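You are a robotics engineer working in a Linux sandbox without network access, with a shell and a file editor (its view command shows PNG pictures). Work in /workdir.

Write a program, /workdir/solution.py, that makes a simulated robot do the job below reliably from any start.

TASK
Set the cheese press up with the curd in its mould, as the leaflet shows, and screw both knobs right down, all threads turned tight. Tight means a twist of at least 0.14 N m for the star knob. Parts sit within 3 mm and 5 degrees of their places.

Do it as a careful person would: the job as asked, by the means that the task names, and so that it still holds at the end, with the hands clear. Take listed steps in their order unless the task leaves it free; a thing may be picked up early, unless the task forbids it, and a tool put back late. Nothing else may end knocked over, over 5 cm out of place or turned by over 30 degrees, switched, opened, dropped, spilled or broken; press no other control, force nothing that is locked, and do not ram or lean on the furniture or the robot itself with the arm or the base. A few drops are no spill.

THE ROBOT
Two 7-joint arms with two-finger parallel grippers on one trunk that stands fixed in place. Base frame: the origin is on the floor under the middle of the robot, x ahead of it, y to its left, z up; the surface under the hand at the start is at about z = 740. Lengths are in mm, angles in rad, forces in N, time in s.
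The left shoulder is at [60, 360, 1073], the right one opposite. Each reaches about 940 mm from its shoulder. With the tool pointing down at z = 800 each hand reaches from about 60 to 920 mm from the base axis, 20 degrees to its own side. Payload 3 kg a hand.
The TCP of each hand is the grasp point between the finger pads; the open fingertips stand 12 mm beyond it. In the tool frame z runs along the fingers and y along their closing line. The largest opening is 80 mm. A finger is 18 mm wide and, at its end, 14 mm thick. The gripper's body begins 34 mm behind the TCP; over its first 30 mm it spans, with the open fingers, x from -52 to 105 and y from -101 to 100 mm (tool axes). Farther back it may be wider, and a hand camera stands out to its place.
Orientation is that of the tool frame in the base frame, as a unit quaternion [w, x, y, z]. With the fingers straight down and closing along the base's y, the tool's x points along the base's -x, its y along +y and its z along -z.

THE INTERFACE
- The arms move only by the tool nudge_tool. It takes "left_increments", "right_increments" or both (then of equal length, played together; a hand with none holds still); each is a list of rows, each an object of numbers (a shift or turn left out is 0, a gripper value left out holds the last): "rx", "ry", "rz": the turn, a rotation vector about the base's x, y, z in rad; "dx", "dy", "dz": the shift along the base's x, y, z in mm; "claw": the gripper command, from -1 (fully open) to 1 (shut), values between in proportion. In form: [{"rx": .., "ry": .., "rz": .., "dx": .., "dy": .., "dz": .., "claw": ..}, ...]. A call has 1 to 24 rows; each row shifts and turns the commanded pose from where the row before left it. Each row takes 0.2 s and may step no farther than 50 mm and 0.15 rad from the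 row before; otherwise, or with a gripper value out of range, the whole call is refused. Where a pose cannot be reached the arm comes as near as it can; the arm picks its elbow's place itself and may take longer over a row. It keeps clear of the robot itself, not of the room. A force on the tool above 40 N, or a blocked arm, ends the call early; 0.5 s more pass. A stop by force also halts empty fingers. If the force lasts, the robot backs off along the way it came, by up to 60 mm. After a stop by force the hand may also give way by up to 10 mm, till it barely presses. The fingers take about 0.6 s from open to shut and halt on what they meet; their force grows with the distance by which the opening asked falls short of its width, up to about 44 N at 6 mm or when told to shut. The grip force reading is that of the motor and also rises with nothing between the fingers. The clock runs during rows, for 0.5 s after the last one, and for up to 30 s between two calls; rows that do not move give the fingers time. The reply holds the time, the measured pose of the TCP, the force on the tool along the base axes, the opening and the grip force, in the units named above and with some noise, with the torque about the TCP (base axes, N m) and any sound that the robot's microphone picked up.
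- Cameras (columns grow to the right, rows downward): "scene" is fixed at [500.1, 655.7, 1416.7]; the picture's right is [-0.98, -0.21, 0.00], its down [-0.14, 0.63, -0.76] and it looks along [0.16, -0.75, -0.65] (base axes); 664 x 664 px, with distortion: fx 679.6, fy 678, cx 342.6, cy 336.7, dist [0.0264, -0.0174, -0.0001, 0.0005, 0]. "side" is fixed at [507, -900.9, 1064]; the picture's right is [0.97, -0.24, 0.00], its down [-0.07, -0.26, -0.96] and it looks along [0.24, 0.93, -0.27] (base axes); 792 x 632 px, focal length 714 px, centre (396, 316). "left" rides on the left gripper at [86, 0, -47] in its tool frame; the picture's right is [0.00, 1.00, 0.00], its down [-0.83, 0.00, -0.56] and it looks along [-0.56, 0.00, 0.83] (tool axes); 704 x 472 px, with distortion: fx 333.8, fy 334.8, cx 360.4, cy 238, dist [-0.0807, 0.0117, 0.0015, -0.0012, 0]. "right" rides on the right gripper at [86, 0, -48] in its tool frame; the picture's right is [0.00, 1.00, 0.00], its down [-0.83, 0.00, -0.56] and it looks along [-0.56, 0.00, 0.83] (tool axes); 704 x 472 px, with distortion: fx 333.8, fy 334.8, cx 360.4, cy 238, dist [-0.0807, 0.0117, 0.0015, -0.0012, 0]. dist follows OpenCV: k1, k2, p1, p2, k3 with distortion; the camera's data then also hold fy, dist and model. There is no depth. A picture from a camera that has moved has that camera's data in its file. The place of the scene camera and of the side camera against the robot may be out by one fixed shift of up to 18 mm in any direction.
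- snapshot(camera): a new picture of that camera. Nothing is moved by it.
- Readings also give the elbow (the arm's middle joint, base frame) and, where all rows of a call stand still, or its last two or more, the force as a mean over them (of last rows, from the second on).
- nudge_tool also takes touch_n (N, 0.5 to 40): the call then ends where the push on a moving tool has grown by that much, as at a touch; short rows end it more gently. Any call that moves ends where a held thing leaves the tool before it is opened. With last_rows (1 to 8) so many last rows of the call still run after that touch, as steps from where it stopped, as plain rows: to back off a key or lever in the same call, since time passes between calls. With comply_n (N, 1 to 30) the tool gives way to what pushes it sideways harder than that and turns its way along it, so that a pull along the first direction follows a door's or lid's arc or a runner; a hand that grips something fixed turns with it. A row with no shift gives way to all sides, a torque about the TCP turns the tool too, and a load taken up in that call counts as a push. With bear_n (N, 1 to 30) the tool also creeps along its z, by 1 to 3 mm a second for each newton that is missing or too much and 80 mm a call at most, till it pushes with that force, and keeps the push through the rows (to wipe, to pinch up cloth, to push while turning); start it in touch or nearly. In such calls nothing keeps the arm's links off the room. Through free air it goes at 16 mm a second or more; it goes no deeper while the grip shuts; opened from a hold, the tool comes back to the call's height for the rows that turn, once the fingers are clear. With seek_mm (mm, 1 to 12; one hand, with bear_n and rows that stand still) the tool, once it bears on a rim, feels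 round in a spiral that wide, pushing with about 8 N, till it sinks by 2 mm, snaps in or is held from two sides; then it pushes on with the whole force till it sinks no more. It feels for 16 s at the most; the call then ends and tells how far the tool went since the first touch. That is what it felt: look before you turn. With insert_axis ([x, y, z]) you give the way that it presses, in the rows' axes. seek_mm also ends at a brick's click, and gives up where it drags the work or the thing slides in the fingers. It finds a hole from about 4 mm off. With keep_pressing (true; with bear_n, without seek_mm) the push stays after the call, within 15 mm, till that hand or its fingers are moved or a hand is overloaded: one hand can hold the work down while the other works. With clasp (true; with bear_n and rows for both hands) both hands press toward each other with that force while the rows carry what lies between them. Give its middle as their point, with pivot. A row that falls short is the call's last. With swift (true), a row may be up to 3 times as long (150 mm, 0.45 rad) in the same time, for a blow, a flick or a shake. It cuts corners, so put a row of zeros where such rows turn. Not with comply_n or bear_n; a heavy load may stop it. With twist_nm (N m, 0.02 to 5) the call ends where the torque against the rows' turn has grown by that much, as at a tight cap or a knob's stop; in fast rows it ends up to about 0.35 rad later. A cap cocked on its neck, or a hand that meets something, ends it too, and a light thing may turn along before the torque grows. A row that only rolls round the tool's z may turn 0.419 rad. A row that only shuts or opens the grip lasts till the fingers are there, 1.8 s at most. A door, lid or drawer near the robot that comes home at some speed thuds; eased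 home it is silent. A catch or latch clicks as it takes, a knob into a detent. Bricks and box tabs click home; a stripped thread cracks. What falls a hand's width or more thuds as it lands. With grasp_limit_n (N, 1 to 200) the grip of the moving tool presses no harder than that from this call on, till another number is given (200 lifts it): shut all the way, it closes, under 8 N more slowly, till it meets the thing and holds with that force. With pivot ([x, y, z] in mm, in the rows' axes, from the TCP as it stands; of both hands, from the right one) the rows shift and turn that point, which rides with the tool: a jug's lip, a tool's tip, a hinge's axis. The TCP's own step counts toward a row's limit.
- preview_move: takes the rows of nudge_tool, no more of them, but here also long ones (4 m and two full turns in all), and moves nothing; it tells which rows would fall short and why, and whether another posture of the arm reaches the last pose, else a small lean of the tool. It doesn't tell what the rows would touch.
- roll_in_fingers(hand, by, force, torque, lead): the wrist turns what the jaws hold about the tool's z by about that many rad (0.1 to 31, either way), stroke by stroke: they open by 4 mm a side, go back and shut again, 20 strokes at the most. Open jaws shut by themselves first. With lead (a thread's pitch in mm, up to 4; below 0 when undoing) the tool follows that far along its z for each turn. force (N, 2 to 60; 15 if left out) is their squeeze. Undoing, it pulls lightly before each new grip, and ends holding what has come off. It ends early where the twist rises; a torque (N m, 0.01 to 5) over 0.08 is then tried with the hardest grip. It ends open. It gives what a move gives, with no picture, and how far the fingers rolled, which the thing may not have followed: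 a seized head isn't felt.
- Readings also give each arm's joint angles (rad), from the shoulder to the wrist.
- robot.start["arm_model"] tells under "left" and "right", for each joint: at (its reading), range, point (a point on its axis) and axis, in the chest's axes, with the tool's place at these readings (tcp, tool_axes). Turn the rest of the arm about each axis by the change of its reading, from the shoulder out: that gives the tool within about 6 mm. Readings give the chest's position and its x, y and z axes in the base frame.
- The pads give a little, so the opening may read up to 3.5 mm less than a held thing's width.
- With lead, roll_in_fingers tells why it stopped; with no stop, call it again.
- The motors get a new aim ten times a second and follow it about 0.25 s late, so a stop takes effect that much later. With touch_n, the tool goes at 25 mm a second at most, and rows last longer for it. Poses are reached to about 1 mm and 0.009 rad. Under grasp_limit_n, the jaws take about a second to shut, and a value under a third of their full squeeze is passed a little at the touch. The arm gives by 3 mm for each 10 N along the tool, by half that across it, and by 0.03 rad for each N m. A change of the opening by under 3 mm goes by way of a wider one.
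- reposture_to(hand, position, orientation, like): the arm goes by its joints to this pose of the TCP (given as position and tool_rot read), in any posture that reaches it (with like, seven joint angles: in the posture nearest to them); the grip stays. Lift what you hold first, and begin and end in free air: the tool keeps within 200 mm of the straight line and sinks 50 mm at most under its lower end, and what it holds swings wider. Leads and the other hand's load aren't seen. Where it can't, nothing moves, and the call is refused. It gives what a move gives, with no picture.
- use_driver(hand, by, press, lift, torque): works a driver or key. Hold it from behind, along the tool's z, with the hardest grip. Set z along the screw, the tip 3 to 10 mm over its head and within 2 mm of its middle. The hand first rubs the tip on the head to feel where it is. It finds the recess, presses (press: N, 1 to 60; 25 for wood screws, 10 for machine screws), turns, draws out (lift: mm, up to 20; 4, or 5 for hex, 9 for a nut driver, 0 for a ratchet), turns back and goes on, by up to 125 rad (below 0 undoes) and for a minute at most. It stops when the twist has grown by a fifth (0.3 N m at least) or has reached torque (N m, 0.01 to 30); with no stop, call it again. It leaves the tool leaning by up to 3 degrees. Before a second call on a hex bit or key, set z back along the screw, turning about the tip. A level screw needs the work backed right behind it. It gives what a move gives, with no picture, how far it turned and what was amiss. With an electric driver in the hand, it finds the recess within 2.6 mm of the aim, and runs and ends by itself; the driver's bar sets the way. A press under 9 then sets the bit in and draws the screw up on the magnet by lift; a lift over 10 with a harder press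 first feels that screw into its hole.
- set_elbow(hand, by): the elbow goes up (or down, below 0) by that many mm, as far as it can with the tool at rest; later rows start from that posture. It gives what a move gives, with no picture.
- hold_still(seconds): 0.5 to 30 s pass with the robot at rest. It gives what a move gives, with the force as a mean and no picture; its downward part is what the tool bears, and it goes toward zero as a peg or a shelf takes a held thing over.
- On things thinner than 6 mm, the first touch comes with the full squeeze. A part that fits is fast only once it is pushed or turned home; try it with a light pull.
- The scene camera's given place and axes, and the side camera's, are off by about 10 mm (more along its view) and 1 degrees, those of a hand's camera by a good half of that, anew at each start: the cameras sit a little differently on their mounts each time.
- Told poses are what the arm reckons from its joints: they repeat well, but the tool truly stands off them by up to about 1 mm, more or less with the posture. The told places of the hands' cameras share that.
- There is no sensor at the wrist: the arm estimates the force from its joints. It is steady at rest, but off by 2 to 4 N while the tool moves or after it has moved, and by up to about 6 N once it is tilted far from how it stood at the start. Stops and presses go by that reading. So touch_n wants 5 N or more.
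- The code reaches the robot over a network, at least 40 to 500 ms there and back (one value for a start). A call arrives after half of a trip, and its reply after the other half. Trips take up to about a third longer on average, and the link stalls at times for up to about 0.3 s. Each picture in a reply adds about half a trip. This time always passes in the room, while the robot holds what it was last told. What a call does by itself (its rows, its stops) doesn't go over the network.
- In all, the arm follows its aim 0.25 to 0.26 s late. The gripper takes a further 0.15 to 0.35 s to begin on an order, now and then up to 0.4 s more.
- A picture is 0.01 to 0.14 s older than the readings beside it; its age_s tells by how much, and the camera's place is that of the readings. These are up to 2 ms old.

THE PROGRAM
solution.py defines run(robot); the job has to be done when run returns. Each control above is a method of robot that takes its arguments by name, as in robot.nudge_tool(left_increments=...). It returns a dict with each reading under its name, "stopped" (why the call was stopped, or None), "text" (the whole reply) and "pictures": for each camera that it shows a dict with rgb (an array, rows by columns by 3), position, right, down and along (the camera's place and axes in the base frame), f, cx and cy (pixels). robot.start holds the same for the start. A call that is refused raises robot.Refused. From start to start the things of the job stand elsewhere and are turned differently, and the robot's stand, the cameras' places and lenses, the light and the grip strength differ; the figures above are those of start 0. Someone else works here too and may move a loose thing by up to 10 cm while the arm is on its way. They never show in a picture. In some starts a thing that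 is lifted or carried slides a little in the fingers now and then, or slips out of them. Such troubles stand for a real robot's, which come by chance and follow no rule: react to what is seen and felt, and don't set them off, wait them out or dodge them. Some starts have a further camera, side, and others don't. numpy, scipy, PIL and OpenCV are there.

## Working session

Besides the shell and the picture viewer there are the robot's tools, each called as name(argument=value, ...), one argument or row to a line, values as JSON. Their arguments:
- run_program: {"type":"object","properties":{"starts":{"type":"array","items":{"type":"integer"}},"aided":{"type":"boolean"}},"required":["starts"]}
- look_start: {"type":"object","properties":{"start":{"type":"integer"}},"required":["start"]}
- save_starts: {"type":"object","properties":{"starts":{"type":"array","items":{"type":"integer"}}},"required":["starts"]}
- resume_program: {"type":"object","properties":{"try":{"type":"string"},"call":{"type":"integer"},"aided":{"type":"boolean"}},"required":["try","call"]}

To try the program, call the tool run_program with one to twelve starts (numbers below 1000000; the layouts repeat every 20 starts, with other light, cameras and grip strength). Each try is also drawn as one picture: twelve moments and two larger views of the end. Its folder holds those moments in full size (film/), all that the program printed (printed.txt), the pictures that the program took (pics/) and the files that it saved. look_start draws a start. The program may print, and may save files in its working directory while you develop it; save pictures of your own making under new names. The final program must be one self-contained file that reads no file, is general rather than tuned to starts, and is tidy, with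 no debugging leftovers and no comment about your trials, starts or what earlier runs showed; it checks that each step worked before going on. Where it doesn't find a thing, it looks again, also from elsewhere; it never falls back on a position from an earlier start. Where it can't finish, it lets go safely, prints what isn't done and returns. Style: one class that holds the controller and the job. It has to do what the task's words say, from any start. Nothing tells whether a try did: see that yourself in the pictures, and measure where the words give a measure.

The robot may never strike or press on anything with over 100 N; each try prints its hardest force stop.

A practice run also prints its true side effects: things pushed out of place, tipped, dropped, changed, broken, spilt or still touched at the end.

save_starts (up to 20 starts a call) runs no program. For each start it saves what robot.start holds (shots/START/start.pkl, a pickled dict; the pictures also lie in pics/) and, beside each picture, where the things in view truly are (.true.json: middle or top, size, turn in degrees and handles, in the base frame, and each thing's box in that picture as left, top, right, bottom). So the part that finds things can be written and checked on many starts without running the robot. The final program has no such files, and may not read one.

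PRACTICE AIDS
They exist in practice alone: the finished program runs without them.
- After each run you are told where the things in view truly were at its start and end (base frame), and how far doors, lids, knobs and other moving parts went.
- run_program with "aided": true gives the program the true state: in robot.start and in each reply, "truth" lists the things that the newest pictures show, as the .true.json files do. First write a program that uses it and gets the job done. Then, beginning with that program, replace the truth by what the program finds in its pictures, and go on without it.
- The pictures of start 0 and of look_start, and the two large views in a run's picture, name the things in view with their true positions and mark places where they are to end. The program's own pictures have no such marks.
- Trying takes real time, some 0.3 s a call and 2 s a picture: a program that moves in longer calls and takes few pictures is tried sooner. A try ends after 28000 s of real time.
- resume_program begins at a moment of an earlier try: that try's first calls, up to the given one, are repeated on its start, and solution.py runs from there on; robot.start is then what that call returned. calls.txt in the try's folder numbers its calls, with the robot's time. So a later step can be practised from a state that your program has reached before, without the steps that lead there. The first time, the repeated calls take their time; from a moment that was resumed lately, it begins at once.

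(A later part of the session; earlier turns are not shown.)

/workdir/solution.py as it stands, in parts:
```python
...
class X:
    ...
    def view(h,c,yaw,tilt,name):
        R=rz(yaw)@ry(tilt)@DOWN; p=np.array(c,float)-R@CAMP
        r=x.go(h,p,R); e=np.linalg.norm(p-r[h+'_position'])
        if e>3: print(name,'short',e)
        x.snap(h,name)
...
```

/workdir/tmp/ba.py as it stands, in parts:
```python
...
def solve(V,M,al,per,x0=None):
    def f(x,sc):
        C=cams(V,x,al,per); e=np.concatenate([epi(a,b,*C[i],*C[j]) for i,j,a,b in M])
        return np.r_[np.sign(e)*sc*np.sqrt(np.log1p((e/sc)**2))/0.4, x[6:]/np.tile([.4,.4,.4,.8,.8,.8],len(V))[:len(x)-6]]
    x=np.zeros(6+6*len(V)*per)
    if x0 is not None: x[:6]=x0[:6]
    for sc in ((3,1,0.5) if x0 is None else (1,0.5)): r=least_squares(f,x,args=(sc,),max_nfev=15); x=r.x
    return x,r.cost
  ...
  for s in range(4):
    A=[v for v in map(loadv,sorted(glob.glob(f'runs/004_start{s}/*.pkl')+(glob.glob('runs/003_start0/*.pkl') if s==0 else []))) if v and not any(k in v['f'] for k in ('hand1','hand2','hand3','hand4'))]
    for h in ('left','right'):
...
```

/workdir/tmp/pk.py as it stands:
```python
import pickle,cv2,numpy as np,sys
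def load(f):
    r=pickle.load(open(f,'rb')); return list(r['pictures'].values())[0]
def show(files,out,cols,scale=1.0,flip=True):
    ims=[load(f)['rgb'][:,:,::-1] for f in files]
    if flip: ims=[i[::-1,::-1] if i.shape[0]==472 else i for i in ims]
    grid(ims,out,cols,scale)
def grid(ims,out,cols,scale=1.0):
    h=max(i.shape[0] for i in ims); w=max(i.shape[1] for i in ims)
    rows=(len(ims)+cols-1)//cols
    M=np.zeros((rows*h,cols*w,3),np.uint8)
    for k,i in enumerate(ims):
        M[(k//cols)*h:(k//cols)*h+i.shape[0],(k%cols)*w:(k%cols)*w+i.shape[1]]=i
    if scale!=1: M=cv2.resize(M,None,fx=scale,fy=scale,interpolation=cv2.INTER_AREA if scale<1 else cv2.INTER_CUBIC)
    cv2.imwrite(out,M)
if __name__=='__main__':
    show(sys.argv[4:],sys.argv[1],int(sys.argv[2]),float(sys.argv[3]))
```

```bash
mkdir -p /workdir/src; cd /workdir; cat > src/a_geom.py <<'E'
"""Assembles the cheese press as its leaflet shows and screws both knobs down.

Every thing is known by a small solid model. Models are fitted to the edges in the hand
cameras' pictures, both where they lie and while they are held; grips and paths are chosen
against the same models. Lengths are in mm, angles in rad, poses are 4 x 4 matrices.
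"""
import itertools
import math
from types import SimpleNamespace as Record

import cv2
import numpy as np
from scipy.spatial.transform import Rotation

# ---------------------------------------------------------------- geometry

X, Y, Z = np.eye(3)
DEG = math.pi / 180


def unit(v):
    return v / np.maximum(np.linalg.norm(v, axis=-1, keepdims=True), 1e-9)


def wrap(angle):
    return (angle + math.pi) % (2 * math.pi) - math.pi


def shift(x=0.0, y=0.0, z=0.0):
    pose = np.eye(4)
    pose[:3, 3] = x, y, z
    return pose


def turn(vector):
    pose = np.eye(4)
    pose[:3, :3] = cv2.Rodrigues(np.array(vector, float))[0]
    return pose


def turn_between(a, b):
    """The shortest turn that takes direction a to direction b."""
    axis = np.cross(a, b)
    return turn(unit(axis) * math.atan2(np.linalg.norm(axis), np.dot(a, b)))


def turn_vector(pose):
    return Rotation.from_matrix(pose[:3, :3]).as_rotvec()


def angle_between(a, b):
    return math.atan2(np.linalg.norm(np.cross(a, b)), np.dot(a, b))


def inverse(pose):
    back = np.eye(4)
    back[:3, :3] = pose[:3, :3].T
    back[:3, 3] = -pose[:3, :3].T @ pose[:3, 3]
    return back


def carry(pose, points):
    return np.asarray(points, float) @ pose[:3, :3].T + pose[:3, 3]


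def nudged(pose, change):
    """The pose shifted by change[:3] and turned about its own origin by change[3:6]."""
    moved = turn(change[3:6]) @ pose
    moved[:3, 3] = pose[:3, 3] + change[:3]
    return moved


def difference(start, end):
    """The change for which nudged(start, change) is end."""
    return np.r_[end[:3, 3] - start[:3, 3], turn_vector(end @ inverse(start))]


def heading(pose):
    return math.atan2(pose[1, 0], pose[0, 0])
E
cat > src/b_models.py <<'E'


# ---------------------------------------------------------------- solid models

def circle(radius, z, x=0.0, y=0.0, gap=2.0):
    """Points and tangents along a level circle."""
    angles = np.linspace(0, 2 * math.pi, max(10, int(2 * math.pi * radius / gap)), endpoint=False)
    cos, sin = np.cos(angles), np.sin(angles)
    return np.c_[x + radius * cos, y + radius * sin, z + 0 * cos, -sin, cos, 0 * cos]


def line(a, b, gap=2.0):
    """Points and tangents along a straight edge."""
    a, b = np.array(a, float), np.array(b, float)
    count = max(2, int(np.linalg.norm(b - a) / gap))
    share = (np.arange(count)[:, None] + 0.5) / count
    return np.c_[a + share * (b - a), np.tile(unit(b - a), (count, 1))]


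def rectangle(half_x, half_y, z, gap):
    corners = [(half_x, half_y, z), (-half_x, half_y, z), (-half_x, -half_y, z), (half_x, -half_y, z)]
    return np.vstack([line(corners[k - 1], corners[k], gap) for k in range(4)])


def block_edges(half_x, half_y, low, high, gap):
    posts = [line((x, y, low), (x, y, high), gap) for x in (-half_x, half_x) for y in (-half_y, half_y)]
    return np.vstack([rectangle(half_x, half_y, low, gap), rectangle(half_x, half_y, high, gap)] + posts)


def model(edges, tubes=(), boxes=(), walls=(), **facts):
    """tubes: x, y, bore radius, outer radius, low z, high z. boxes: low corner, high corner.
    walls: x, y, radius, low z, high z of the round walls whose outline shows against the ground."""
    return Record(edges=np.vstack(edges), tubes=np.array(tubes, float).reshape(-1, 6),
                  boxes=np.array(boxes, float).reshape(-1, 2, 3), walls=list(walls), **facts)
E
cat > src/c_vision.py <<'E'


# ---------------------------------------------------------------- fitting models to pictures

OPPONENT = np.array([[1 / 3, 1 / 3, 1 / 3], [0.9, -0.9, 0.0], [0.35, 0.35, -0.7]], np.float32)


def make_view(hand, picture, position, opening):
    """A picture in brightness and two colour channels, with the pose of the tool that took it."""
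    axes = np.array([picture["right"], picture["down"], picture["along"]], float).T
    tool = shift(*position)
    tool[:3, :3] = Rotation.from_matrix(axes @ CAMERA_MOUNT[:3, :3].T).as_matrix()
    image = cv2.transform(np.asarray(picture["rgb"], np.float32), OPPONENT)
    image[..., 1:] = cv2.GaussianBlur(image[..., 1:], (0, 0), 0.7)
    return Record(hand=hand, tool=tool, opening=opening, image=image,
                  focus=np.array([picture["f"], picture.get("fy", picture["f"])]),
                  centre=np.array([picture["cx"], picture["cy"]]),
                  dist=np.array(picture.get("dist", np.zeros(5)), float))


def project(view, points):
    """Pixels of points given in the camera's frame."""
    depth = np.maximum(points[..., 2], 1.0)
    x, y = np.clip(points[..., 0] / depth, -2, 2), np.clip(points[..., 1] / depth, -2, 2)
    k1, k2, p1, p2, k3 = view.dist
    r2 = x * x + y * y
    radial = 1 + r2 * (k1 + r2 * (k2 + r2 * k3))
    return np.stack([x * radial + 2 * p1 * x * y + p2 * (r2 + 2 * x * x),
                     y * radial + 2 * p2 * x * y + p1 * (r2 + 2 * y * y)], -1) * view.focus + view.centre


def in_picture(view, pixels, margin=4):
    rows, columns = view.image.shape[:2]
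    return ((pixels[..., 0] > margin) & (pixels[..., 0] < columns - 1 - margin)
            & (pixels[..., 1] > margin) & (pixels[..., 1] < rows - 1 - margin))


def sample(view, pixels):
    return cv2.remap(view.image, pixels.astype(np.float32), None, cv2.INTER_LINEAR, borderMode=cv2.BORDER_REPLICATE)


def hidden(shape, points, eye, grown=-0.15):
    """Which points the shape hides from the eye; all three are in the shape's frame."""
    ray = eye - points
    length = np.linalg.norm(ray, axis=1)
    ray = ray / length[:, None]
    ray[np.abs(ray) < 1e-9] = 1e-9
    blocked = np.zeros(len(points), bool)
    for low, high in shape.boxes:
        a, b = (low - grown - points) / ray, (high + grown - points) / ray
        blocked |= np.minimum(np.maximum(a, b).min(1), length) > np.maximum(np.minimum(a, b).max(1), 0) + 0.2
    flat = np.maximum((ray[:, :2] ** 2).sum(1), 1e-12)
    for x, y, bore, outer, low, high in shape.tubes:
        offset = points[:, :2] - (x, y)
        middle = -(offset * ray[:, :2]).sum(1) / flat
        miss = (offset ** 2).sum(1) - middle ** 2 * flat
        half = np.sqrt(np.maximum((outer + grown) ** 2 - miss, 0) / flat)
        a, b = (low - grown - points[:, 2]) / ray[:, 2], (high + grown - points[:, 2]) / ray[:, 2]
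        enter = np.maximum(np.maximum(np.minimum(a, b), middle - half), 0)
        leave = np.minimum(np.minimum(np.maximum(a, b), middle + half), length)
        inside = leave - enter
        if bore > 0:
            half = np.sqrt(np.maximum((bore - grown) ** 2 - miss, 0) / flat)
            inside -= np.maximum(np.minimum(leave, middle + half) - np.maximum(enter, middle - half), 0)
        blocked |= inside > 0.2
    return blocked


def edges_from(shape, eye):
    """The shape's sharp edges and the outlines of its round walls, as they stand for this eye."""
    found = [shape.edges]
    for x, y, radius, low, high in shape.walls:
        bearing = math.atan2(eye[1] - y, eye[0] - x)
        spread = math.acos(min(1.0, radius / max(math.hypot(eye[0] - x, eye[1] - y), 1e-6)))
        for angle in (bearing - spread, bearing + spread) if spread > 0.3 else ():
            foot = (x + radius * math.cos(angle), y + radius * math.sin(angle))
            found.append(line((*foot, low), (*foot, high), max(1.0, (high - low) / 20)))
    return np.vstack(found)


def trace(view, shape, pose, blockers, reach):
    """Looks across each visible edge of the shape for edges in the picture, up to reach pixels off.
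    pose is the shape's, and blockers are (shape, pose) pairs, all in the camera's frame."""
    eye = inverse(pose)[:3, 3]
    edges = edges_from(shape, eye)
    edges = edges[~hidden(shape, edges[:, :3], eye)]
    points = carry(pose, edges[:, :3])
    pixels = project(view, points)
    along = project(view, points + 0.1 * edges[:, 3:] @ pose[:3, :3].T) - pixels
    scale = np.linalg.norm(along, axis=1) * points[:, 2] / (0.1 * view.focus[0])
    keep = in_picture(view, pixels) & (points[:, 2] > 20) & (scale > 0.3)
    for other, where in blockers:
        back = inverse(where)
        keep &= ~hidden(other, carry(back, points), back[:3, 3], 0.4)
    if keep.sum() < 6:
        return None
    pixels, along = pixels[keep], unit(along[keep])
    normals = along[:, ::-1] * (1, -1)
    offsets = np.arange(-reach - 1, reach + 1.01, 0.5)
    grid = pixels[:, None] + offsets[:, None] * normals[:, None]
    profile = sum(sample(view, grid + side * along[:, None]) for side in (-0.9, 0.0, 0.9)) / 3
    slope = np.linalg.norm(profile[:, 3:] - profile[:, :-3], axis=2) / 1.5
    contrast = slope / (0.5 * (profile[:, 3:, 0] + profile[:, :-3, 0]) + 30)
    left, middle, right = slope[:, :-2], slope[:, 1:-1], slope[:, 2:]
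    nearby = cv2.dilate(slope, np.ones((1, 11), np.uint8))[:, 1:-1]
    strength = contrast[:, 1:-1] ** 2
    strength = strength / (strength + 0.03 ** 2) * ((middle > left) & (middle >= right) & (middle > 0.35 * nearby))
    places = offsets[2:-3] + 0.25 + 0.25 * (right - left) / np.maximum(2 * middle - left - right, 1e-6)
    best = np.argsort(-strength, axis=1)[:, :6]
    return Record(points=edges[keep, :3], pixels=pixels, normals=normals, reach=reach,
                  places=np.take_along_axis(places, best, 1), strength=np.take_along_axis(strength, best, 1))


def linearise(sights, change, reach):
    """Traces every sight, and gives how far each edge point moves across its edge for each parameter."""
    traces = []
    for sight in sights:
        pose = sight.pose(change)
        found = trace(sight.view, sight.shape, pose, sight.blockers, reach)
        if found is None:
            continue
        found.rates = np.zeros((len(found.points), len(change)))
        for k in sight.depends:
            moved = carry(sight.pose(change + 1e-4 * np.eye(len(change))[k]), found.points)
            found.rates[:, k] = ((project(sight.view, moved) - found.pixels) * found.normals).sum(1) / 1e-4
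        traces.append(found)
    if not traces:
        return None
    joined = {key: np.vstack([getattr(t, key) for t in traces]) for key in ("rates", "places", "strength")}
    weights = np.concatenate([np.full(len(t.points), min(1.0, 40 / len(t.points))) for t in traces])
    return Record(weights=weights, **joined)


def agreement(traced, step, width):
    """For each edge point and picture edge near it, how well they meet after a step of the parameters."""
    misses = (traced.rates @ step)[:, None] - traced.places
    return misses, traced.strength * np.exp(-0.5 * (misses / width) ** 2)


def search(sights, change, spread, reach):
    """A random search for the parameters that lay most edge points on picture edges."""
    draws = np.random.default_rng(0).standard_normal((5, 700, len(change)))
    for scale, width in ((1.0, 1.6), (0.4, 1.2)):
        traced = linearise(sights, change, reach)
        if traced is None:
            break
        offsets = np.arange(-reach, reach + 0.01, 0.5)
        table = (traced.strength[:, :, None] * np.exp(-0.5 * ((offsets - traced.places[:, :, None]) / width) ** 2))
        table = np.pad(table.max(1) - 0.5 * table.max(1).mean(1, keepdims=True), ((0, 0), (1, 1)))
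        seeds, rows = np.zeros((1, len(change))), np.arange(len(table))
        for draw, narrowing in zip(draws, (0.7, 0.35, 0.2, 0.1, 0.05)):
            steps = np.vstack([seeds, np.resize(seeds, draw.shape) + draw * spread * scale * narrowing])
            cells = np.clip(np.rint(2 * (steps @ traced.rates.T + reach) + 1), 0, table.shape[1] - 1).astype(int)
            score = table[rows, cells].mean(1) - 0.004 * (((change + steps) / spread) ** 2).sum(1)
            seeds = steps[np.argsort(-score)[:max(1, int(60 * narrowing))]]
        change = change + seeds[0]
    return change


def fit(sights, spread, reach=0, change=None):
    """Fits parameters, each known to about its spread, so that the models' edges meet the pictures'.
    Gives them and the share of the visible edge points that then lie on an edge."""
    spread = np.maximum(np.array(spread, float), 1e-6)
    change = np.zeros(len(spread)) if change is None else change
    if reach:
        change = search(sights, change, spread, reach)
    for widths in ((2.0, 1.5, 1.2, 1.0), (1.0, 0.8, 0.7, 0.6), (0.6, 0.6, 0.6)):
        traced = linearise(sights, change, 5)
        if traced is None:
            return change, 0.0
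        step = np.zeros(len(spread))
        for width in widths:
            misses, meets = agreement(traced, step, width)
            shares = meets / (meets.sum(1, keepdims=True) + 0.15) * (traced.weights / (0.6 * width) ** 2)[:, None]
            normal = traced.rates.T @ (traced.rates * shares.sum(1, keepdims=True)) + np.diag(spread ** -2.0)
            step -= np.linalg.solve(normal, traced.rates.T @ (shares * misses).sum(1) + (change + step) / spread ** 2)
        change = change + step
    return change, float(agreement(traced, step, 0.8)[1].max(1).mean())
E
cat > tmp/dev.py <<'E'
import sys,glob,pickle,os
sys.path.insert(0,'/workdir/tmp')
from pk import grid
for _f in sorted(glob.glob('/workdir/src/[a-y]_*.py')): exec(compile(open(_f).read(),_f,'exec'))
np.set_printoptions(suppress=True,precision=3,linewidth=200)
if 'CAMERA_MOUNT' not in globals():
    CAMERA_MOUNT=shift(86,0,-47.5); CAMERA_MOUNT[:3,:3]=Rotation.from_matrix(np.array([[0,1,0],[-0.8269,0,-0.5624],[-0.5624,0,0.8269]]).T).as_matrix()
def loadv(f):
    r=pickle.load(open(f,'rb')); h,p=list(r['pictures'].items())[0]; st=r['read']
    v=make_view(h,p,st[h+'_position'],st[h+'_grip_width']); v.rgb=p['rgb']; v.f=f; v.told=np.array(p['position']); return v
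def overlay(v,items,size=360,pad=12,box=None,gamma=0.75,raw=False):
    U=[]
    for shape,pose,bl in items:
        t=trace(v,shape,pose,bl,3)
        if t is not None:
            ok=(t.strength*np.exp(-0.5*(t.places/0.8)**2)).max(1); U.append(np.c_[t.pixels,ok])
    U=np.vstack(U) if U else np.array([[352,236,0.]])
    if box is None:
        lo=U[:,:2].min(0)-pad; hi=U[:,:2].max(0)+pad; c=(lo+hi)/2; s=(hi-lo).max()
    else: c=np.array(box[:2],float); s=box[2]
    k=size/s; A=np.array([[-k,0,size/2+k*c[0]],[0,-k,size/2+k*c[1]]])
    im=cv2.warpAffine((255*(v.rgb[:,:,::-1]/255.)**gamma).astype(np.uint8),A,(size,size),flags=cv2.INTER_CUBIC)
    if not raw:
      for x,y,o in U:
        q=A@[x,y,1]; cv2.circle(im,(int(q[0]*16),int(q[1]*16)),14,(0,255,0) if o>0.4 else (255,0,255),-1,cv2.LINE_AA,4)
    return im
def truth(s):
    import json
    th={}
    for c in ['left','right','scene','side']:
        for t in json.load(open(f'/workdir/shots/{s%20}/pics/000_{c}.true.json'))['things']:
            if 'size' in t: th[(t['name'],tuple(t['centre']))]=t
    return list(th.values())
E
cat > tmp/z.py <<'E'
from dev import *
def crop(n,c,s,size=500):
    return overlay(loadv(f'runs/003_start0/{n}.pkl'),[],size,box=(704-c[0],472-c[1],s),raw=True,gamma=0.65)
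grid([crop('knob0',(145,268),120),crop('knob1',(120,262),130),crop('collar0',(248,300),90),crop('collar1',(228,275),90),crop('knob1',(272,255),120),crop('rod1',(344,225),90),crop('tray2',(340,320),130),crop('foll1',(600,150),150),crop('foll1',(347,235),160)],'tmp/m1.png',3)
E
PYTHONPATH=tmp python3 tmp/z.py
```

```text
Traceback (most recent call last):
  File "/workdir/tmp/z.py", line 1, in <module>
    from dev import *
  File "/workdir/tmp/dev.py", line 3, in <module>
    from pk import grid
  File "/workdir/tmp/pk.py", line 1, in <module>
    import pickle,cv2,numpy as np,sys
ModuleNotFoundError: No module named 'cv2'
```

View /workdir/tmp/m1.png

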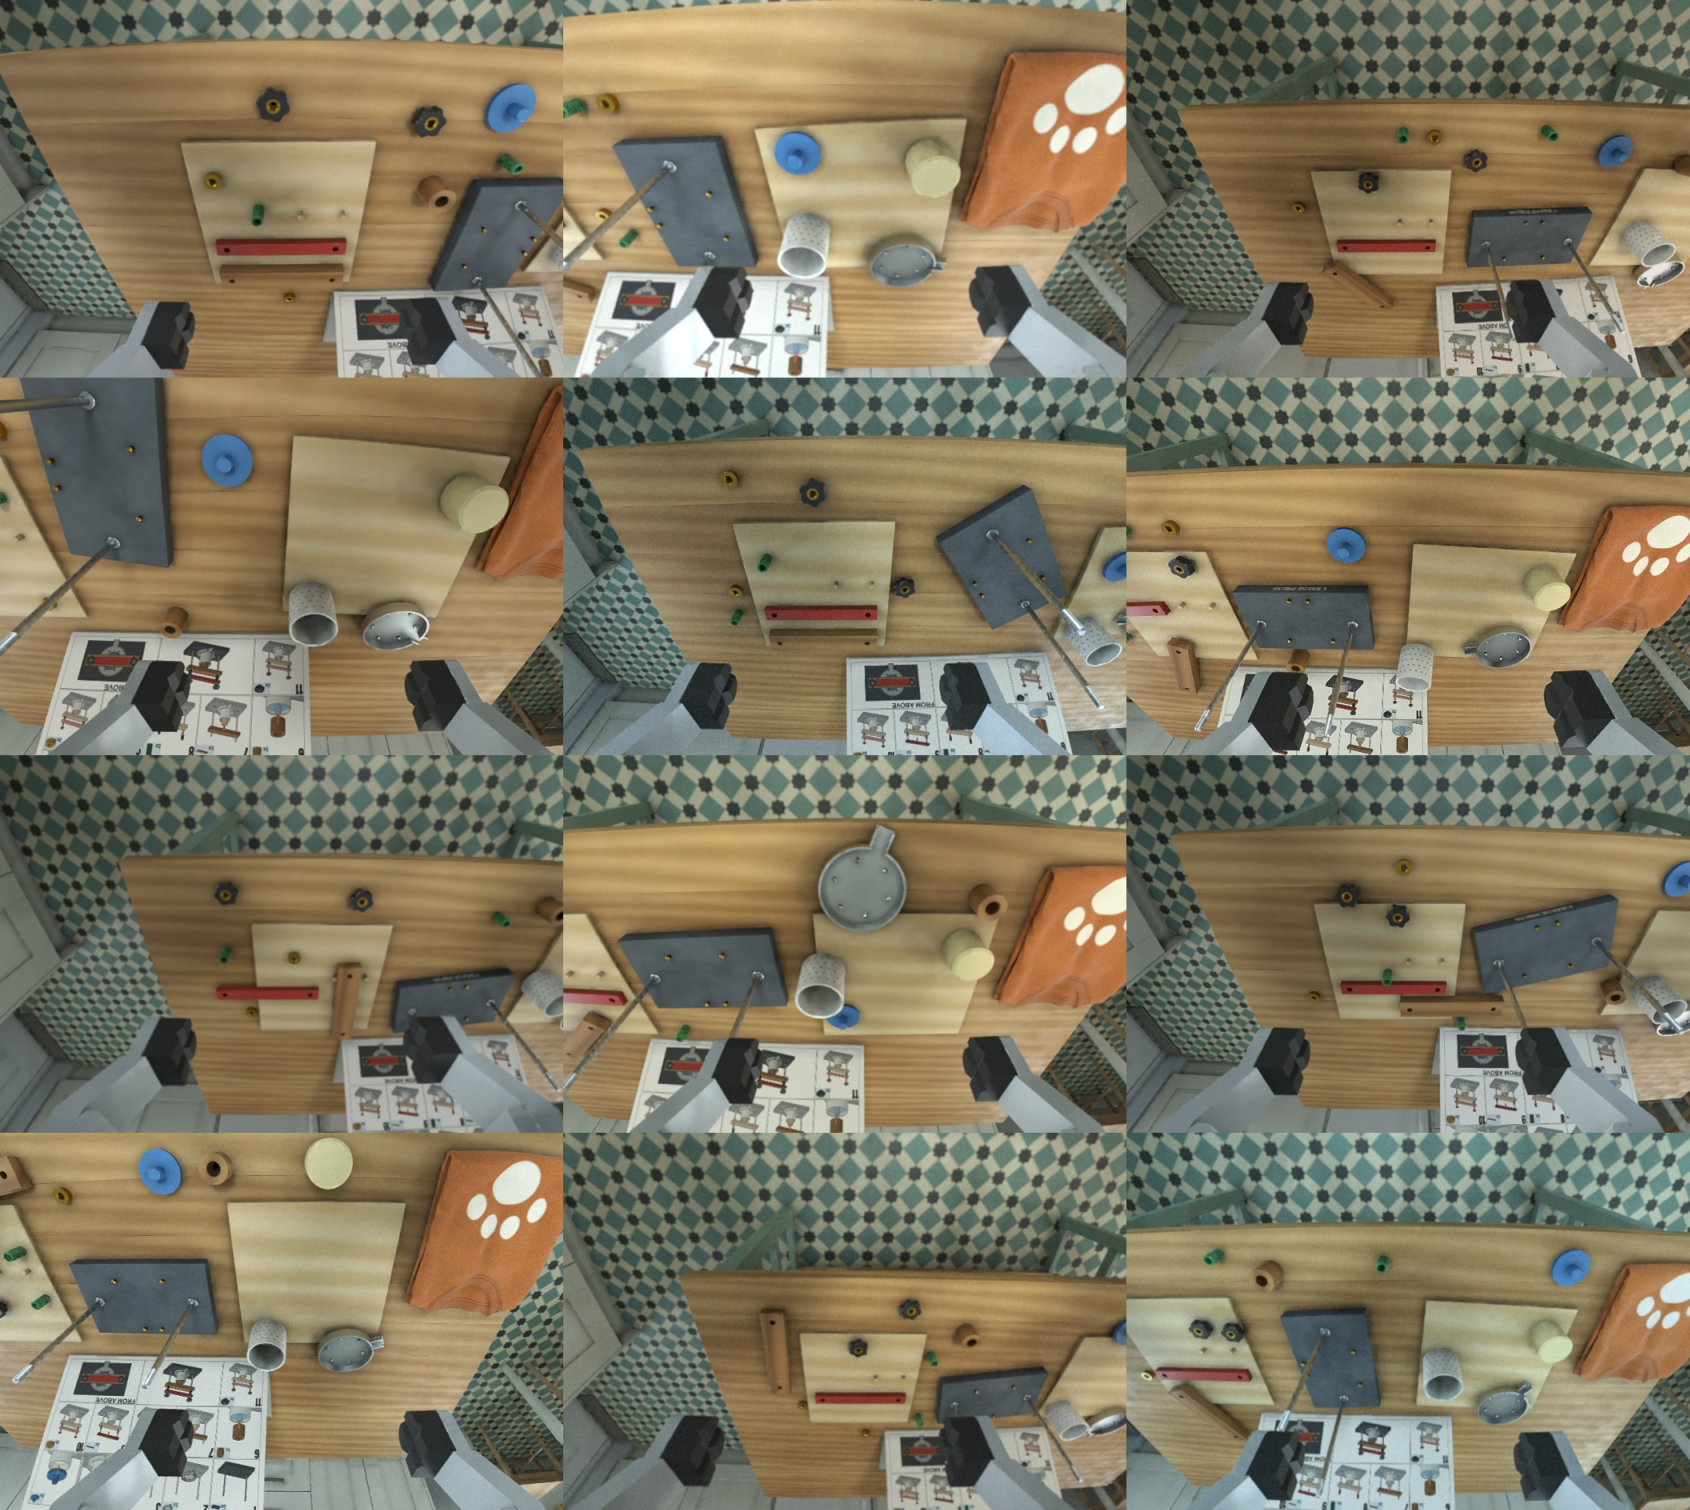

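```bash
cd /workdir; python3 tmp/z.py
```

```text
(no output)
```

View /workdir/tmp/m1.png

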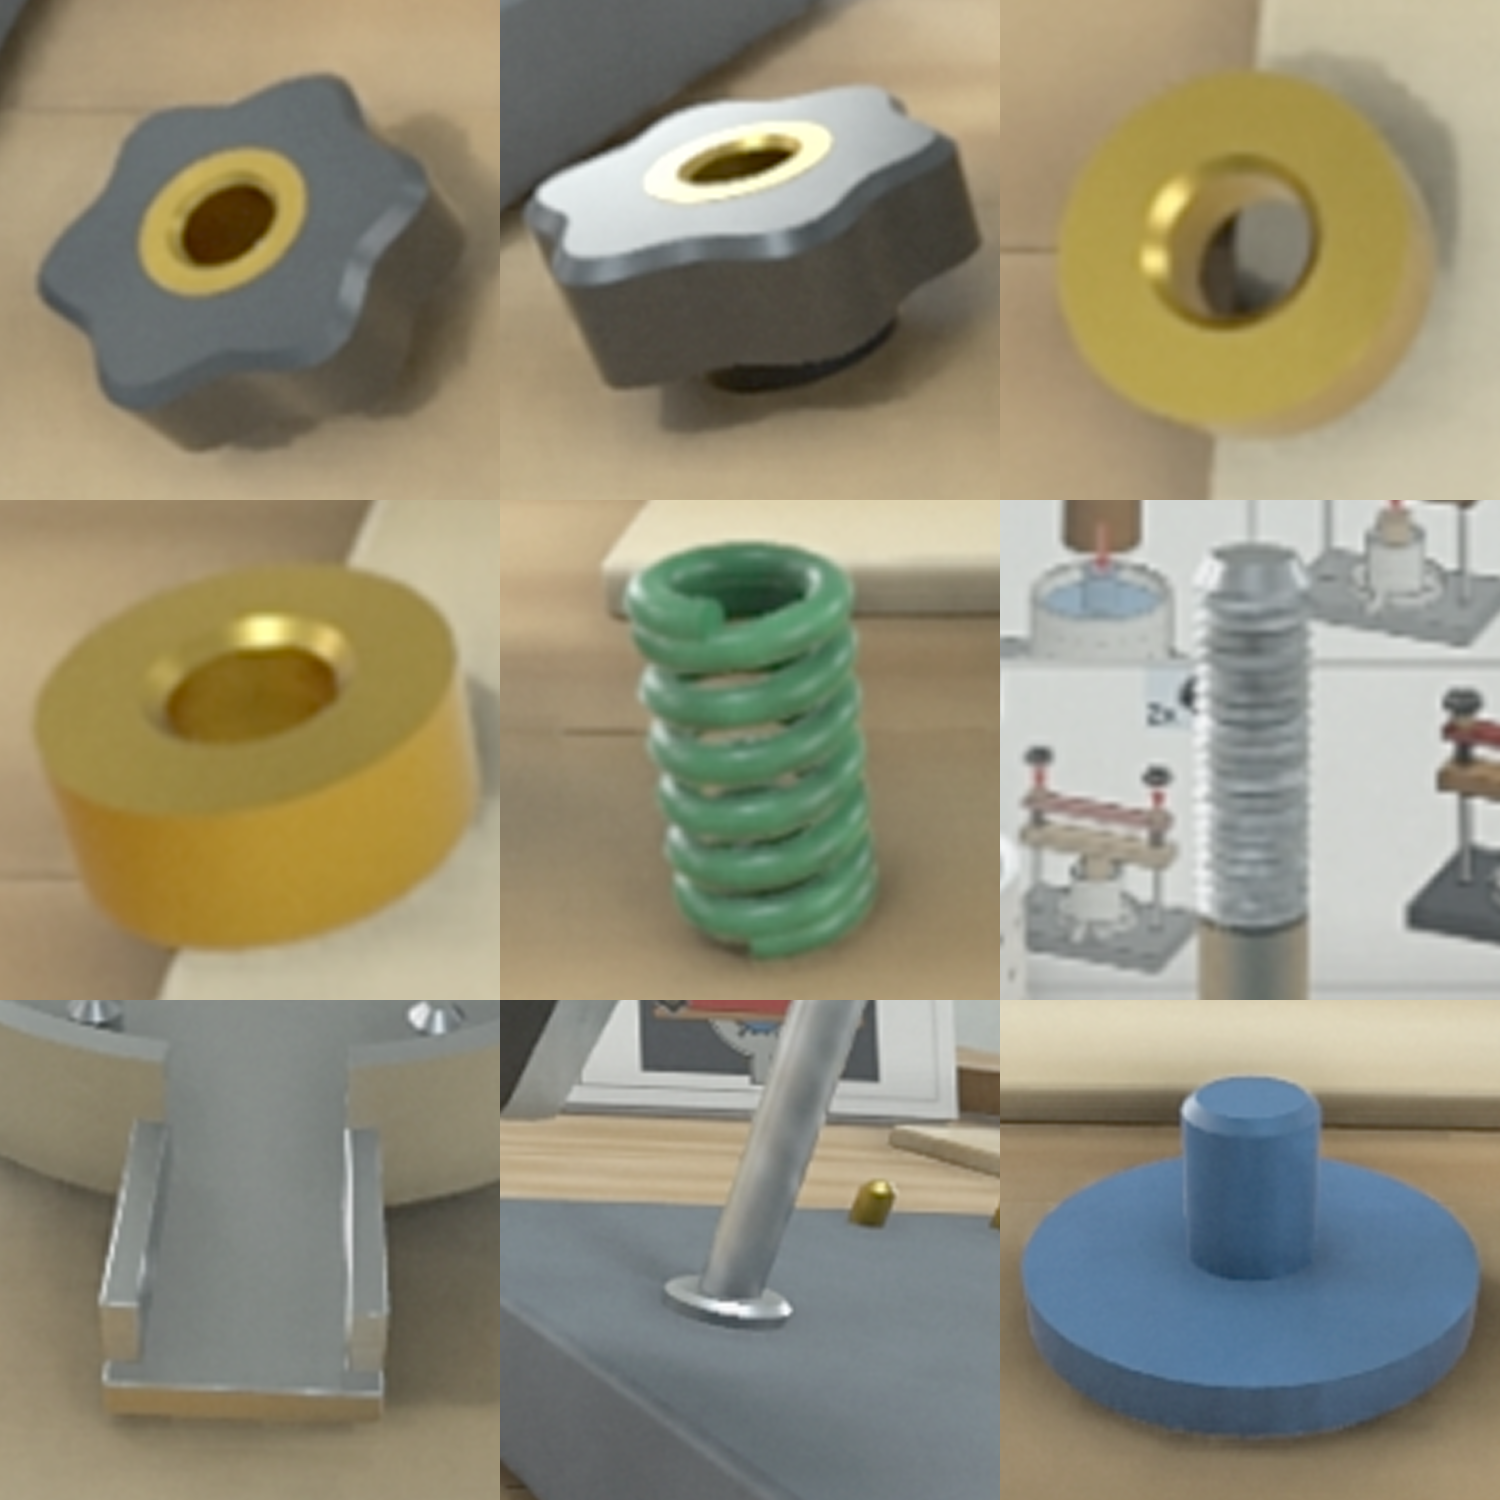

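```bash
cd /workdir; cat > tmp/dims.py <<'E'
from dev import *
from scipy.spatial import cKDTree
def star(r0,amp,z,a2=0,n=60):
    a=np.linspace(0,2*math.pi,n,endpoint=False); r=r0+amp*np.cos(6*a)+a2*np.cos(12*a)
    p=np.c_[r*np.cos(a),r*np.sin(a),z+0*a]; return np.c_[p,unit(np.roll(p,-1,0)-np.roll(p,1,0))]
def base(p):
    pins=[(s*p['px'],-p['py']) for s in(-1,1)]+[(s*p['qx'],p['qy']) for s in(-1,1)]; h=p['h']; R=[s*p['rod'] for s in(-1,1)]
    return model([rectangle(p['hx'],p['hy'],p['he'],6.1)]+[line((x*p['hx'],y*p['hy'],2),(x*p['hx'],y*p['hy'],20),4) for x in(-1,1) for y in(-1,1)]+[circle(p['tr'],p['top'],x,gap=9) for x in R]+[circle(p['rr'],p['th'],x,gap=9) for x in R]+[circle(p['wr'],p['wz'],x,gap=2.3) for x in R]+[circle(p['pr'],h,x,y,9) for x,y in pins],
      [(x,0,0,p['rr'],h,204) for x in R]+[(x,0,0,2.5,h,205.7) for x in R]+[(x,y,0,p['pr'],h,h+6) for x,y in pins],[((-p['hx'],-p['hy'],0),(p['hx'],p['hy'],p['he']))],
      [(x,0,p['rr'],30,179) for x in R]+[(x,0,p['rt'],181,203) for x in R]+[(x,y,p['pr'],h+.3,h+5.6) for x,y in pins])
def tray(p):
    keep=lambda e:e[(e[:,1]>0)|(np.abs(e[:,0])>12)]
    pins=[(p['pc']*math.cos(k*math.pi/3),p['pc']*math.sin(k*math.pi/3)) for k in range(6)]
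    return model([keep(circle(p['ro'],p['h'],gap=3.1)),keep(circle(p['ri'],p['h'],gap=3.1)),keep(circle(p['ro'],0,gap=6.1)),keep(circle(p['ri'],p['f'],gap=6.1))]+[line((s*p[w],-53,p['sh']),(s*p[w],-72,p['sh'])) for s in(-1,1) for w in('so','si')]+[line((-10.5,-p['sl'],p['f']),(10.5,-p['sl'],p['f']))]+[circle(p['pr'],p['f'],x,y,9) for x,y in pins],
      [(0,0,p['ri'],p['ro'],0,p['h']),(0,0,0,p['ro'],0,p['f'])]+[(x,y,0,p['pr'],0,9) for x,y in pins],[((-p['so'],-p['sl'],0),(p['so'],-50,p['f']))],[(0,0,p['ro'],0.1,17.8)]+[(x,y,p['pr'],3.5,7.8) for x,y in pins])
def tube(p):
    return model([circle(p['ro'],p['h'],gap=2.03),circle(p['ri'],p['h'],gap=2.03),circle(p['ro'],0,gap=2.03)],[(0,0,p['ri'],p['ro'],0,p['h'])],[],[(0,0,p['ro'],0.1,p['h']*0.98)])
def collar(p):
    return model([circle(p['ro'],p['h'],gap=1.03),circle(p['rc'],p['h'],gap=1.03),circle(p['ri'],p['zi'],gap=1.03),circle(p['ro'],0,gap=1.03)],[(0,0,p['ri'],p['ro'],0,p['zi']),(0,0,p['rc'],p['ro'],0,p['h'])],[],[(0,0,p['ro'],0.1,8.8)])
def curd(p):
    return model([circle(p['rt'],p['h']),circle(p['ro'],p['hs']),circle(p['ro'],p['z0'])],[(0,0,0,p['ro'],0,p['hs']),(0,0,0,p['rt'],0,p['h'])],[],[(0,0,p['ro'],3,44)])
def foll(p):
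    return model([circle(p['ro'],p['d']),circle(p['ro'],0),circle(p['rt'],p['h']),circle(p['rs'],p['hs']),circle(p['rs'],p['d'])],[(0,0,0,p['ro'],0,p['d']),(0,0,0,p['rs'],0,p['hs']),(0,0,0,p['rt'],0,p['h'])],[],[(0,0,p['ro'],.2,5.8),(0,0,p['rs'],8,25.5)])
def bar(p):
    return model([block_edges(p['hx'],p['hy'],0,p['h'],3.13)]+[circle(p['r'],p['h'],s*p['x'],gap=1.33) for s in(-1,1)],[],[((-p['hx'],-p['hy'],0),(p['hx'],p['hy'],p['h']))])
def knob(p):
    return model([star(p['r']-p['c'],p['a'],p['h'],p['b']),star(p['r'],p['a'],p['hs'],p['b']),star(p['r'],p['a'],p['z0'],p['b']),circle(p['rb'],p['h'],gap=1.33),circle(p['ri'],p['zi'],gap=1.33),circle(p['rh'],0,gap=1.33)],[(0,0,5,p['r']-.8,p['z0'],p['h']-.5),(0,0,4,p['rh'],0,18)]+[(13.5*math.cos(k*math.pi/3),13.5*math.sin(k*math.pi/3),0,3.8,p['z0'],17.5) for k in range(6)],[],[(0,0,p['rh'],.2,5.7)])
def spring(p):
    return model([circle(p['ro'],p['h'],gap=1.33),circle(p['ri'],p['h'],gap=1.33),circle(p['ro'],p['z0'],gap=1.33)],[(0,0,p['ri'],p['ro'],p['z0'],p['h'])],[],[(0,0,p['ro'],2,28)])
def board(p):
    return model([rectangle(p['hx'],p['hy'],p['h'],8.1)]+([circle(p['r'],p['ph'],p[k],p['y'],9) for k in('x1','x2')] if 'r' in p else []),[],[((-p['hx'],-p['hy'],0),(p['hx'],p['hy'],p['h']))],[(p[k],p['y'],p['r'],8.2,19) for k in('x1','x2')] if 'r' in p else [])
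D={'cheese press base':(base,dict(hx=109.5,hy=67,he=21.5,h=22,rod=80,rr=4,rt=3.8,tr=2.8,top=206,th=180,wr=8,wz=24,px=15,py=57,qx=40,qy=39,pr=3)),
'whey tray':(tray,dict(ro=52,ri=49,h=18,f=3,so=11,si=8.5,sh=10,sl=74,pc=36,pr=2.5)),
'cheese mould':(tube,dict(ro=32,ri=29,h=64)),'pusher block':(tube,dict(ro=18,ri=8.5,h=35)),
'brass collar':(collar,dict(ro=10.75,rc=5.6,ri=4.6,h=9,zi=8)),'fresh curd':(curd,dict(ro=27,rt=24,h=48,hs=45,z0=1)),
'cheese follower':(foll,dict(ro=28,d=6,rs=7.5,rt=6,h=28,hs=26.5)),'oak pressure bar':(bar,dict(hx=98,hy=20,h=18,r=5,x=80)),'red cross bar':(bar,dict(hx=96,hy=12,h=12,r=5,x=80)),
'star knob':(knob,dict(r=16,a=1.5,b=0,c=1,h=19,hs=18,z0=6,rb=7,ri=4,zi=18,rh=9)),'press spring':(spring,dict(ro=8,ri=5,h=28.5,z0=1.5)),
'press spring board':(board,dict(hx=115,hy=130,h=7.5,r=4,ph=20,x1=-80,x2=-25,y=-30)),'cheese mould board':(board,dict(hx=125,hy=125,h=7.5))}
V=[loadv(f) for f in sorted(glob.glob('runs/004_start0/*.pkl')+glob.glob('runs/003_start0/*.pkl')) if 'hand' not in f]
M0={'left':nudged(CAMERA_MOUNT,np.r_[1.5,-.2,3.1,-.004,-.004,-.008]),'right':nudged(CAMERA_MOUNT,np.r_[2.3,2.4,.6,-.005,-.0067,0])}
FING=model([circle(1,0)],[],[((-10,39,-9),(10,56,13)),((-10,-56,-9),(10,-39,13)),((-11,47,-50),(11,70,-7)),((-11,-70,-50),(11,-47,-7))])
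P=[]
for t in truth(0):
    T=shift(*t['centre'])@turn(Z*t['yaw']*DEG)@shift(0,11 if 'tray' in t['name'] else 0,-t['size'][2]/2)
    if 'oak' in t['name']: T=T@shift(z=9)@turn(-Y*.05)@shift(z=-9)
    if t['tilt']>5: continue
    P.append([t['name'],T])
for v in V: v.e=np.zeros(6)
def cam(v,m=None,e=None): return nudged(v.tool,v.e if e is None else e)@(M0[v.hand] if m is None else m)
def blockers(v,i):
    C=inverse(cam(v)); return [(FING,inverse(M0[v.hand]))]+[(D[n][0](D[n][1]),C@T) for j,(n,T) in enumerate(P) if j!=i and 'board' not in n and np.linalg.norm(T[:2,3]-P[i][1][:2,3])<220]
for it,(wid,free) in enumerate([(3,0),(2,0),(2,1),(1.5,1),(1.2,1),(1,1),(.8,1),(.7,1),(.6,1),(.6,1)]):
    keys=[(n,k) for n in D for k in D[n][1]]; o1=12; o2=o1+6*len(V); o3=o2+6*len(P); N=o3+len(keys)
    H=np.zeros((N,N)); g=np.zeros(N)
    for a,v in enumerate(V):
        for i,(n,T) in enumerate(P):
            f,p=D[n]; sh=f(p); pose=inverse(cam(v))@T
            if np.linalg.norm(pose[:3,3])>(480 if 'base' in n or 'board' in n else 370) or pose[2,3]<0: continue
            t=trace(v,sh,pose,blockers(v,i),7 if it<4 else 4)
            if t is None: continue
            eye=inverse(pose)[:3,3]; E=edges_from(sh,eye); idx=cKDTree(E[:,:3]).query(t.points)[1]
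            cols=[];J=[]
            def add(c,ps,pts,h=1e-4): cols.append(c); J.append(((project(v,carry(ps,pts))-t.pixels)*t.normals).sum(1)/h)
            for k in range(6):
                d=np.eye(6)[k]*1e-4
                add(k+6*(v.hand=='right'),inverse(cam(v,m=nudged(M0[v.hand],d)))@T,t.points); add(o1+6*a+k,inverse(cam(v,e=v.e+d))@T,t.points); add(o2+6*i+k,inverse(cam(v))@nudged(T,d),t.points)
            if free:
              for k in p:
                E2=edges_from(f({**p,k:p[k]+1e-4}),eye)
                if len(E2)==len(E): add(o3+keys.index((n,k)),pose,E2[idx,:3])
            J=np.array(J).T; m=t.strength*np.exp(-.5*(t.places/wid)**2); w=m/(m.sum(1,keepdims=True)+.15)/.3*min(1,100/len(J))
            H[np.ix_(cols,cols)]+=J.T@(J*w.sum(1,keepdims=True)); g[cols]+=J.T@(w*t.places).sum(1)
    sg=np.r_[np.tile([3,3,3,.01,.01,.01],2),np.tile([.35,.35,.35,.0008,.0008,.0008],len(V)),np.concatenate([[2,2,2]+([.05,.05] if 'oak' in n else [1e-5,1e-5])+[.1] for n,T in P]),np.full(len(keys),2.)]
    cur=np.zeros(N); cur[o1:o2]=np.concatenate([v.e for v in V])
    x=np.linalg.solve(H+np.diag(sg**-2),g-cur/sg**2)*(1.3 if it<7 else 1)
    for k,h in enumerate(('left','right')): M0[h]=nudged(M0[h],x[6*k:6*k+6])
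    for a,v in enumerate(V): v.e=v.e+x[o1+6*a:o1+6*a+6]
    for i in range(len(P)): P[i][1]=nudged(P[i][1],x[o2+6*i:o2+6*i+6])
    for j,(n,k) in enumerate(keys): D[n][1][k]+=x[o3+j]
for h in M0: print(h,difference(CAMERA_MOUNT,M0[h])*[1,1,1,1e3,1e3,1e3])
print('view err',np.array([v.e for v in V]).std(0)*[1,1,1,1e3,1e3,1e3])
d=np.array([v.told-carry(v.tool,CAMERA_MOUNT[:3,3]) for v in V]); e=np.array([cam(v)[:3,3]-(v.tool@M0[v.hand])[:3,3] for v in V]); L=np.array([v.hand=='left' for v in V])
for m in (L,~L): print('slope',((d[m]-d[m].mean(0))*e[m]).sum(0)/((d[m]-d[m].mean(0))**2).sum(0), d[m].std(0))
for n in D: print(n,{k:round(float(x),2) for k,x in D[n][1].items()})
for n,T in P: print(n,T[:3,3].round(1),round(heading(T)/DEG,1),end='; ')
pickle.dump((M0,{v.f:v.e for v in V},P),open('tmp/dims.pkl','wb'))
ims=[]
for n,f in [('cheese press base','base0'),('cheese press base','foll1'),('whey tray','tray1'),('cheese mould','mould1'),('pusher block','push1'),('brass collar','collar1'),('fresh curd','curd1'),('cheese follower','foll1'),('oak pressure bar','oak0'),('star knob','knob1'),('press spring','knob1'),('press spring board','red0')]:
    v=[v for v in V if f in v.f][0]; i=min([i for i in range(len(P)) if P[i][0]==n],key=lambda i:np.linalg.norm(P[i][1][:3,3]-cam(v)[:3,3]))
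    ims.append(overlay(v,[(D[n][0](D[n][1]),inverse(cam(v))@P[i][1],blockers(v,i))],400))
grid(ims,'tmp/m1.png',4)
E
time python3 tmp/dims.py
```

```text
left [ 1.475 -0.029  2.441 -3.309 -3.018 -7.814]
right [ 1.726  2.407  1.333 -3.713 -5.965  1.954]
view err [0.201 0.217 0.212 0.425 0.508 0.574]
slope [0.797 0.582 0.231] [0.156 0.201 0.148]
slope [0.036 0.486 1.072] [0.126 0.169 0.137]
cheese press base {'hx': 109.82, 'hy': 67.18, 'he': 21.83, 'h': 22.19, 'rod': 79.9, 'rr': 3.89, 'rt': 3.7, 'tr': 2.99, 'top': 204.91, 'th': 179.37, 'wr': 7.84, 'wz': 24.89, 'px': 15.25, 'py': 55.35, 'qx': 39.81, 'qy': 39.64, 'pr': 2.19}
whey tray {'ro': 51.97, 'ri': 48.92, 'h': 17.05, 'f': 2.93, 'so': 11.05, 'si': 7.95, 'sh': 9.98, 'sl': 74.03, 'pc': 35.47, 'pr': 2.73}
cheese mould {'ro': 31.99, 'ri': 29.46, 'h': 64.04}
pusher block {'ro': 17.8, 'ri': 8.55, 'h': 35.0}
brass collar {'ro': 10.96, 'rc': 5.52, 'ri': 4.54, 'h': 8.93, 'zi': 7.83}
fresh curd {'ro': 27.16, 'rt': 23.95, 'h': 47.45, 'hs': 44.42, 'z0': 2.28}
cheese follower {'ro': 28.0, 'd': 6.43, 'rs': 7.93, 'rt': 6.69, 'h': 26.59, 'hs': 24.94}
oak pressure bar {'hx': 97.68, 'hy': 20.02, 'h': 17.62, 'r': 4.85, 'x': 79.76}
red cross bar {'hx': 95.89, 'hy': 11.89, 'h': 11.57, 'r': 4.92, 'x': 80.24}
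star knob {'r': 16.43, 'a': -1.42, 'b': 0.06, 'c': 1.45, 'h': 18.72, 'hs': 17.21, 'z0': 7.02, 'rb': 7.56, 'ri': 4.19, 'zi': 18.09, 'rh': 8.77}
press spring {'ro': 7.8, 'ri': 4.78, 'h': 28.28, 'z0': 2.51}
press spring board {'hx': 114.84, 'hy': 129.78, 'h': 7.9, 'r': 3.75, 'ph': 19.05, 'x1': -80.38, 'x2': -24.65, 'y': -28.69}
cheese mould board {'hx': 124.78, 'hy': 124.67, 'h': 7.44}
cheese press base [602.3 -18.8 740.5] 89.7; whey tray [809.8 289.7 748.3] -91.7; cheese mould [857.6 148.2 747.4] 25.1; fresh curd [675.7 320.7 748.1] -92.4; cheese follower [567.6 176.7 741. ] -90.6; pusher block [796.8  57.  739.2] -49.7; oak pressure bar [ 921.9 -324.8  744.7] -174.7; red cross bar [ 784.8 -315.1  747.1] -90.0; press spring [ 835.9 -440.6  738.5] -114.8; brass collar [ 671.7 -202.9  747.3] -93.5; press spring [ 564.7 -230.3  739.6] 175.2; brass collar [ 717.7 -263.   747.1] 155.8; star knob [ 569.7 -175.7  739.5] -162.9; press spring board [ 749.6 -315.1  738.4] -90.0; cheese mould board [748.2 236.5 739.1] -91.7; 
real	0m10.890s
user	0m10.815s
sys	0m0.220s
```

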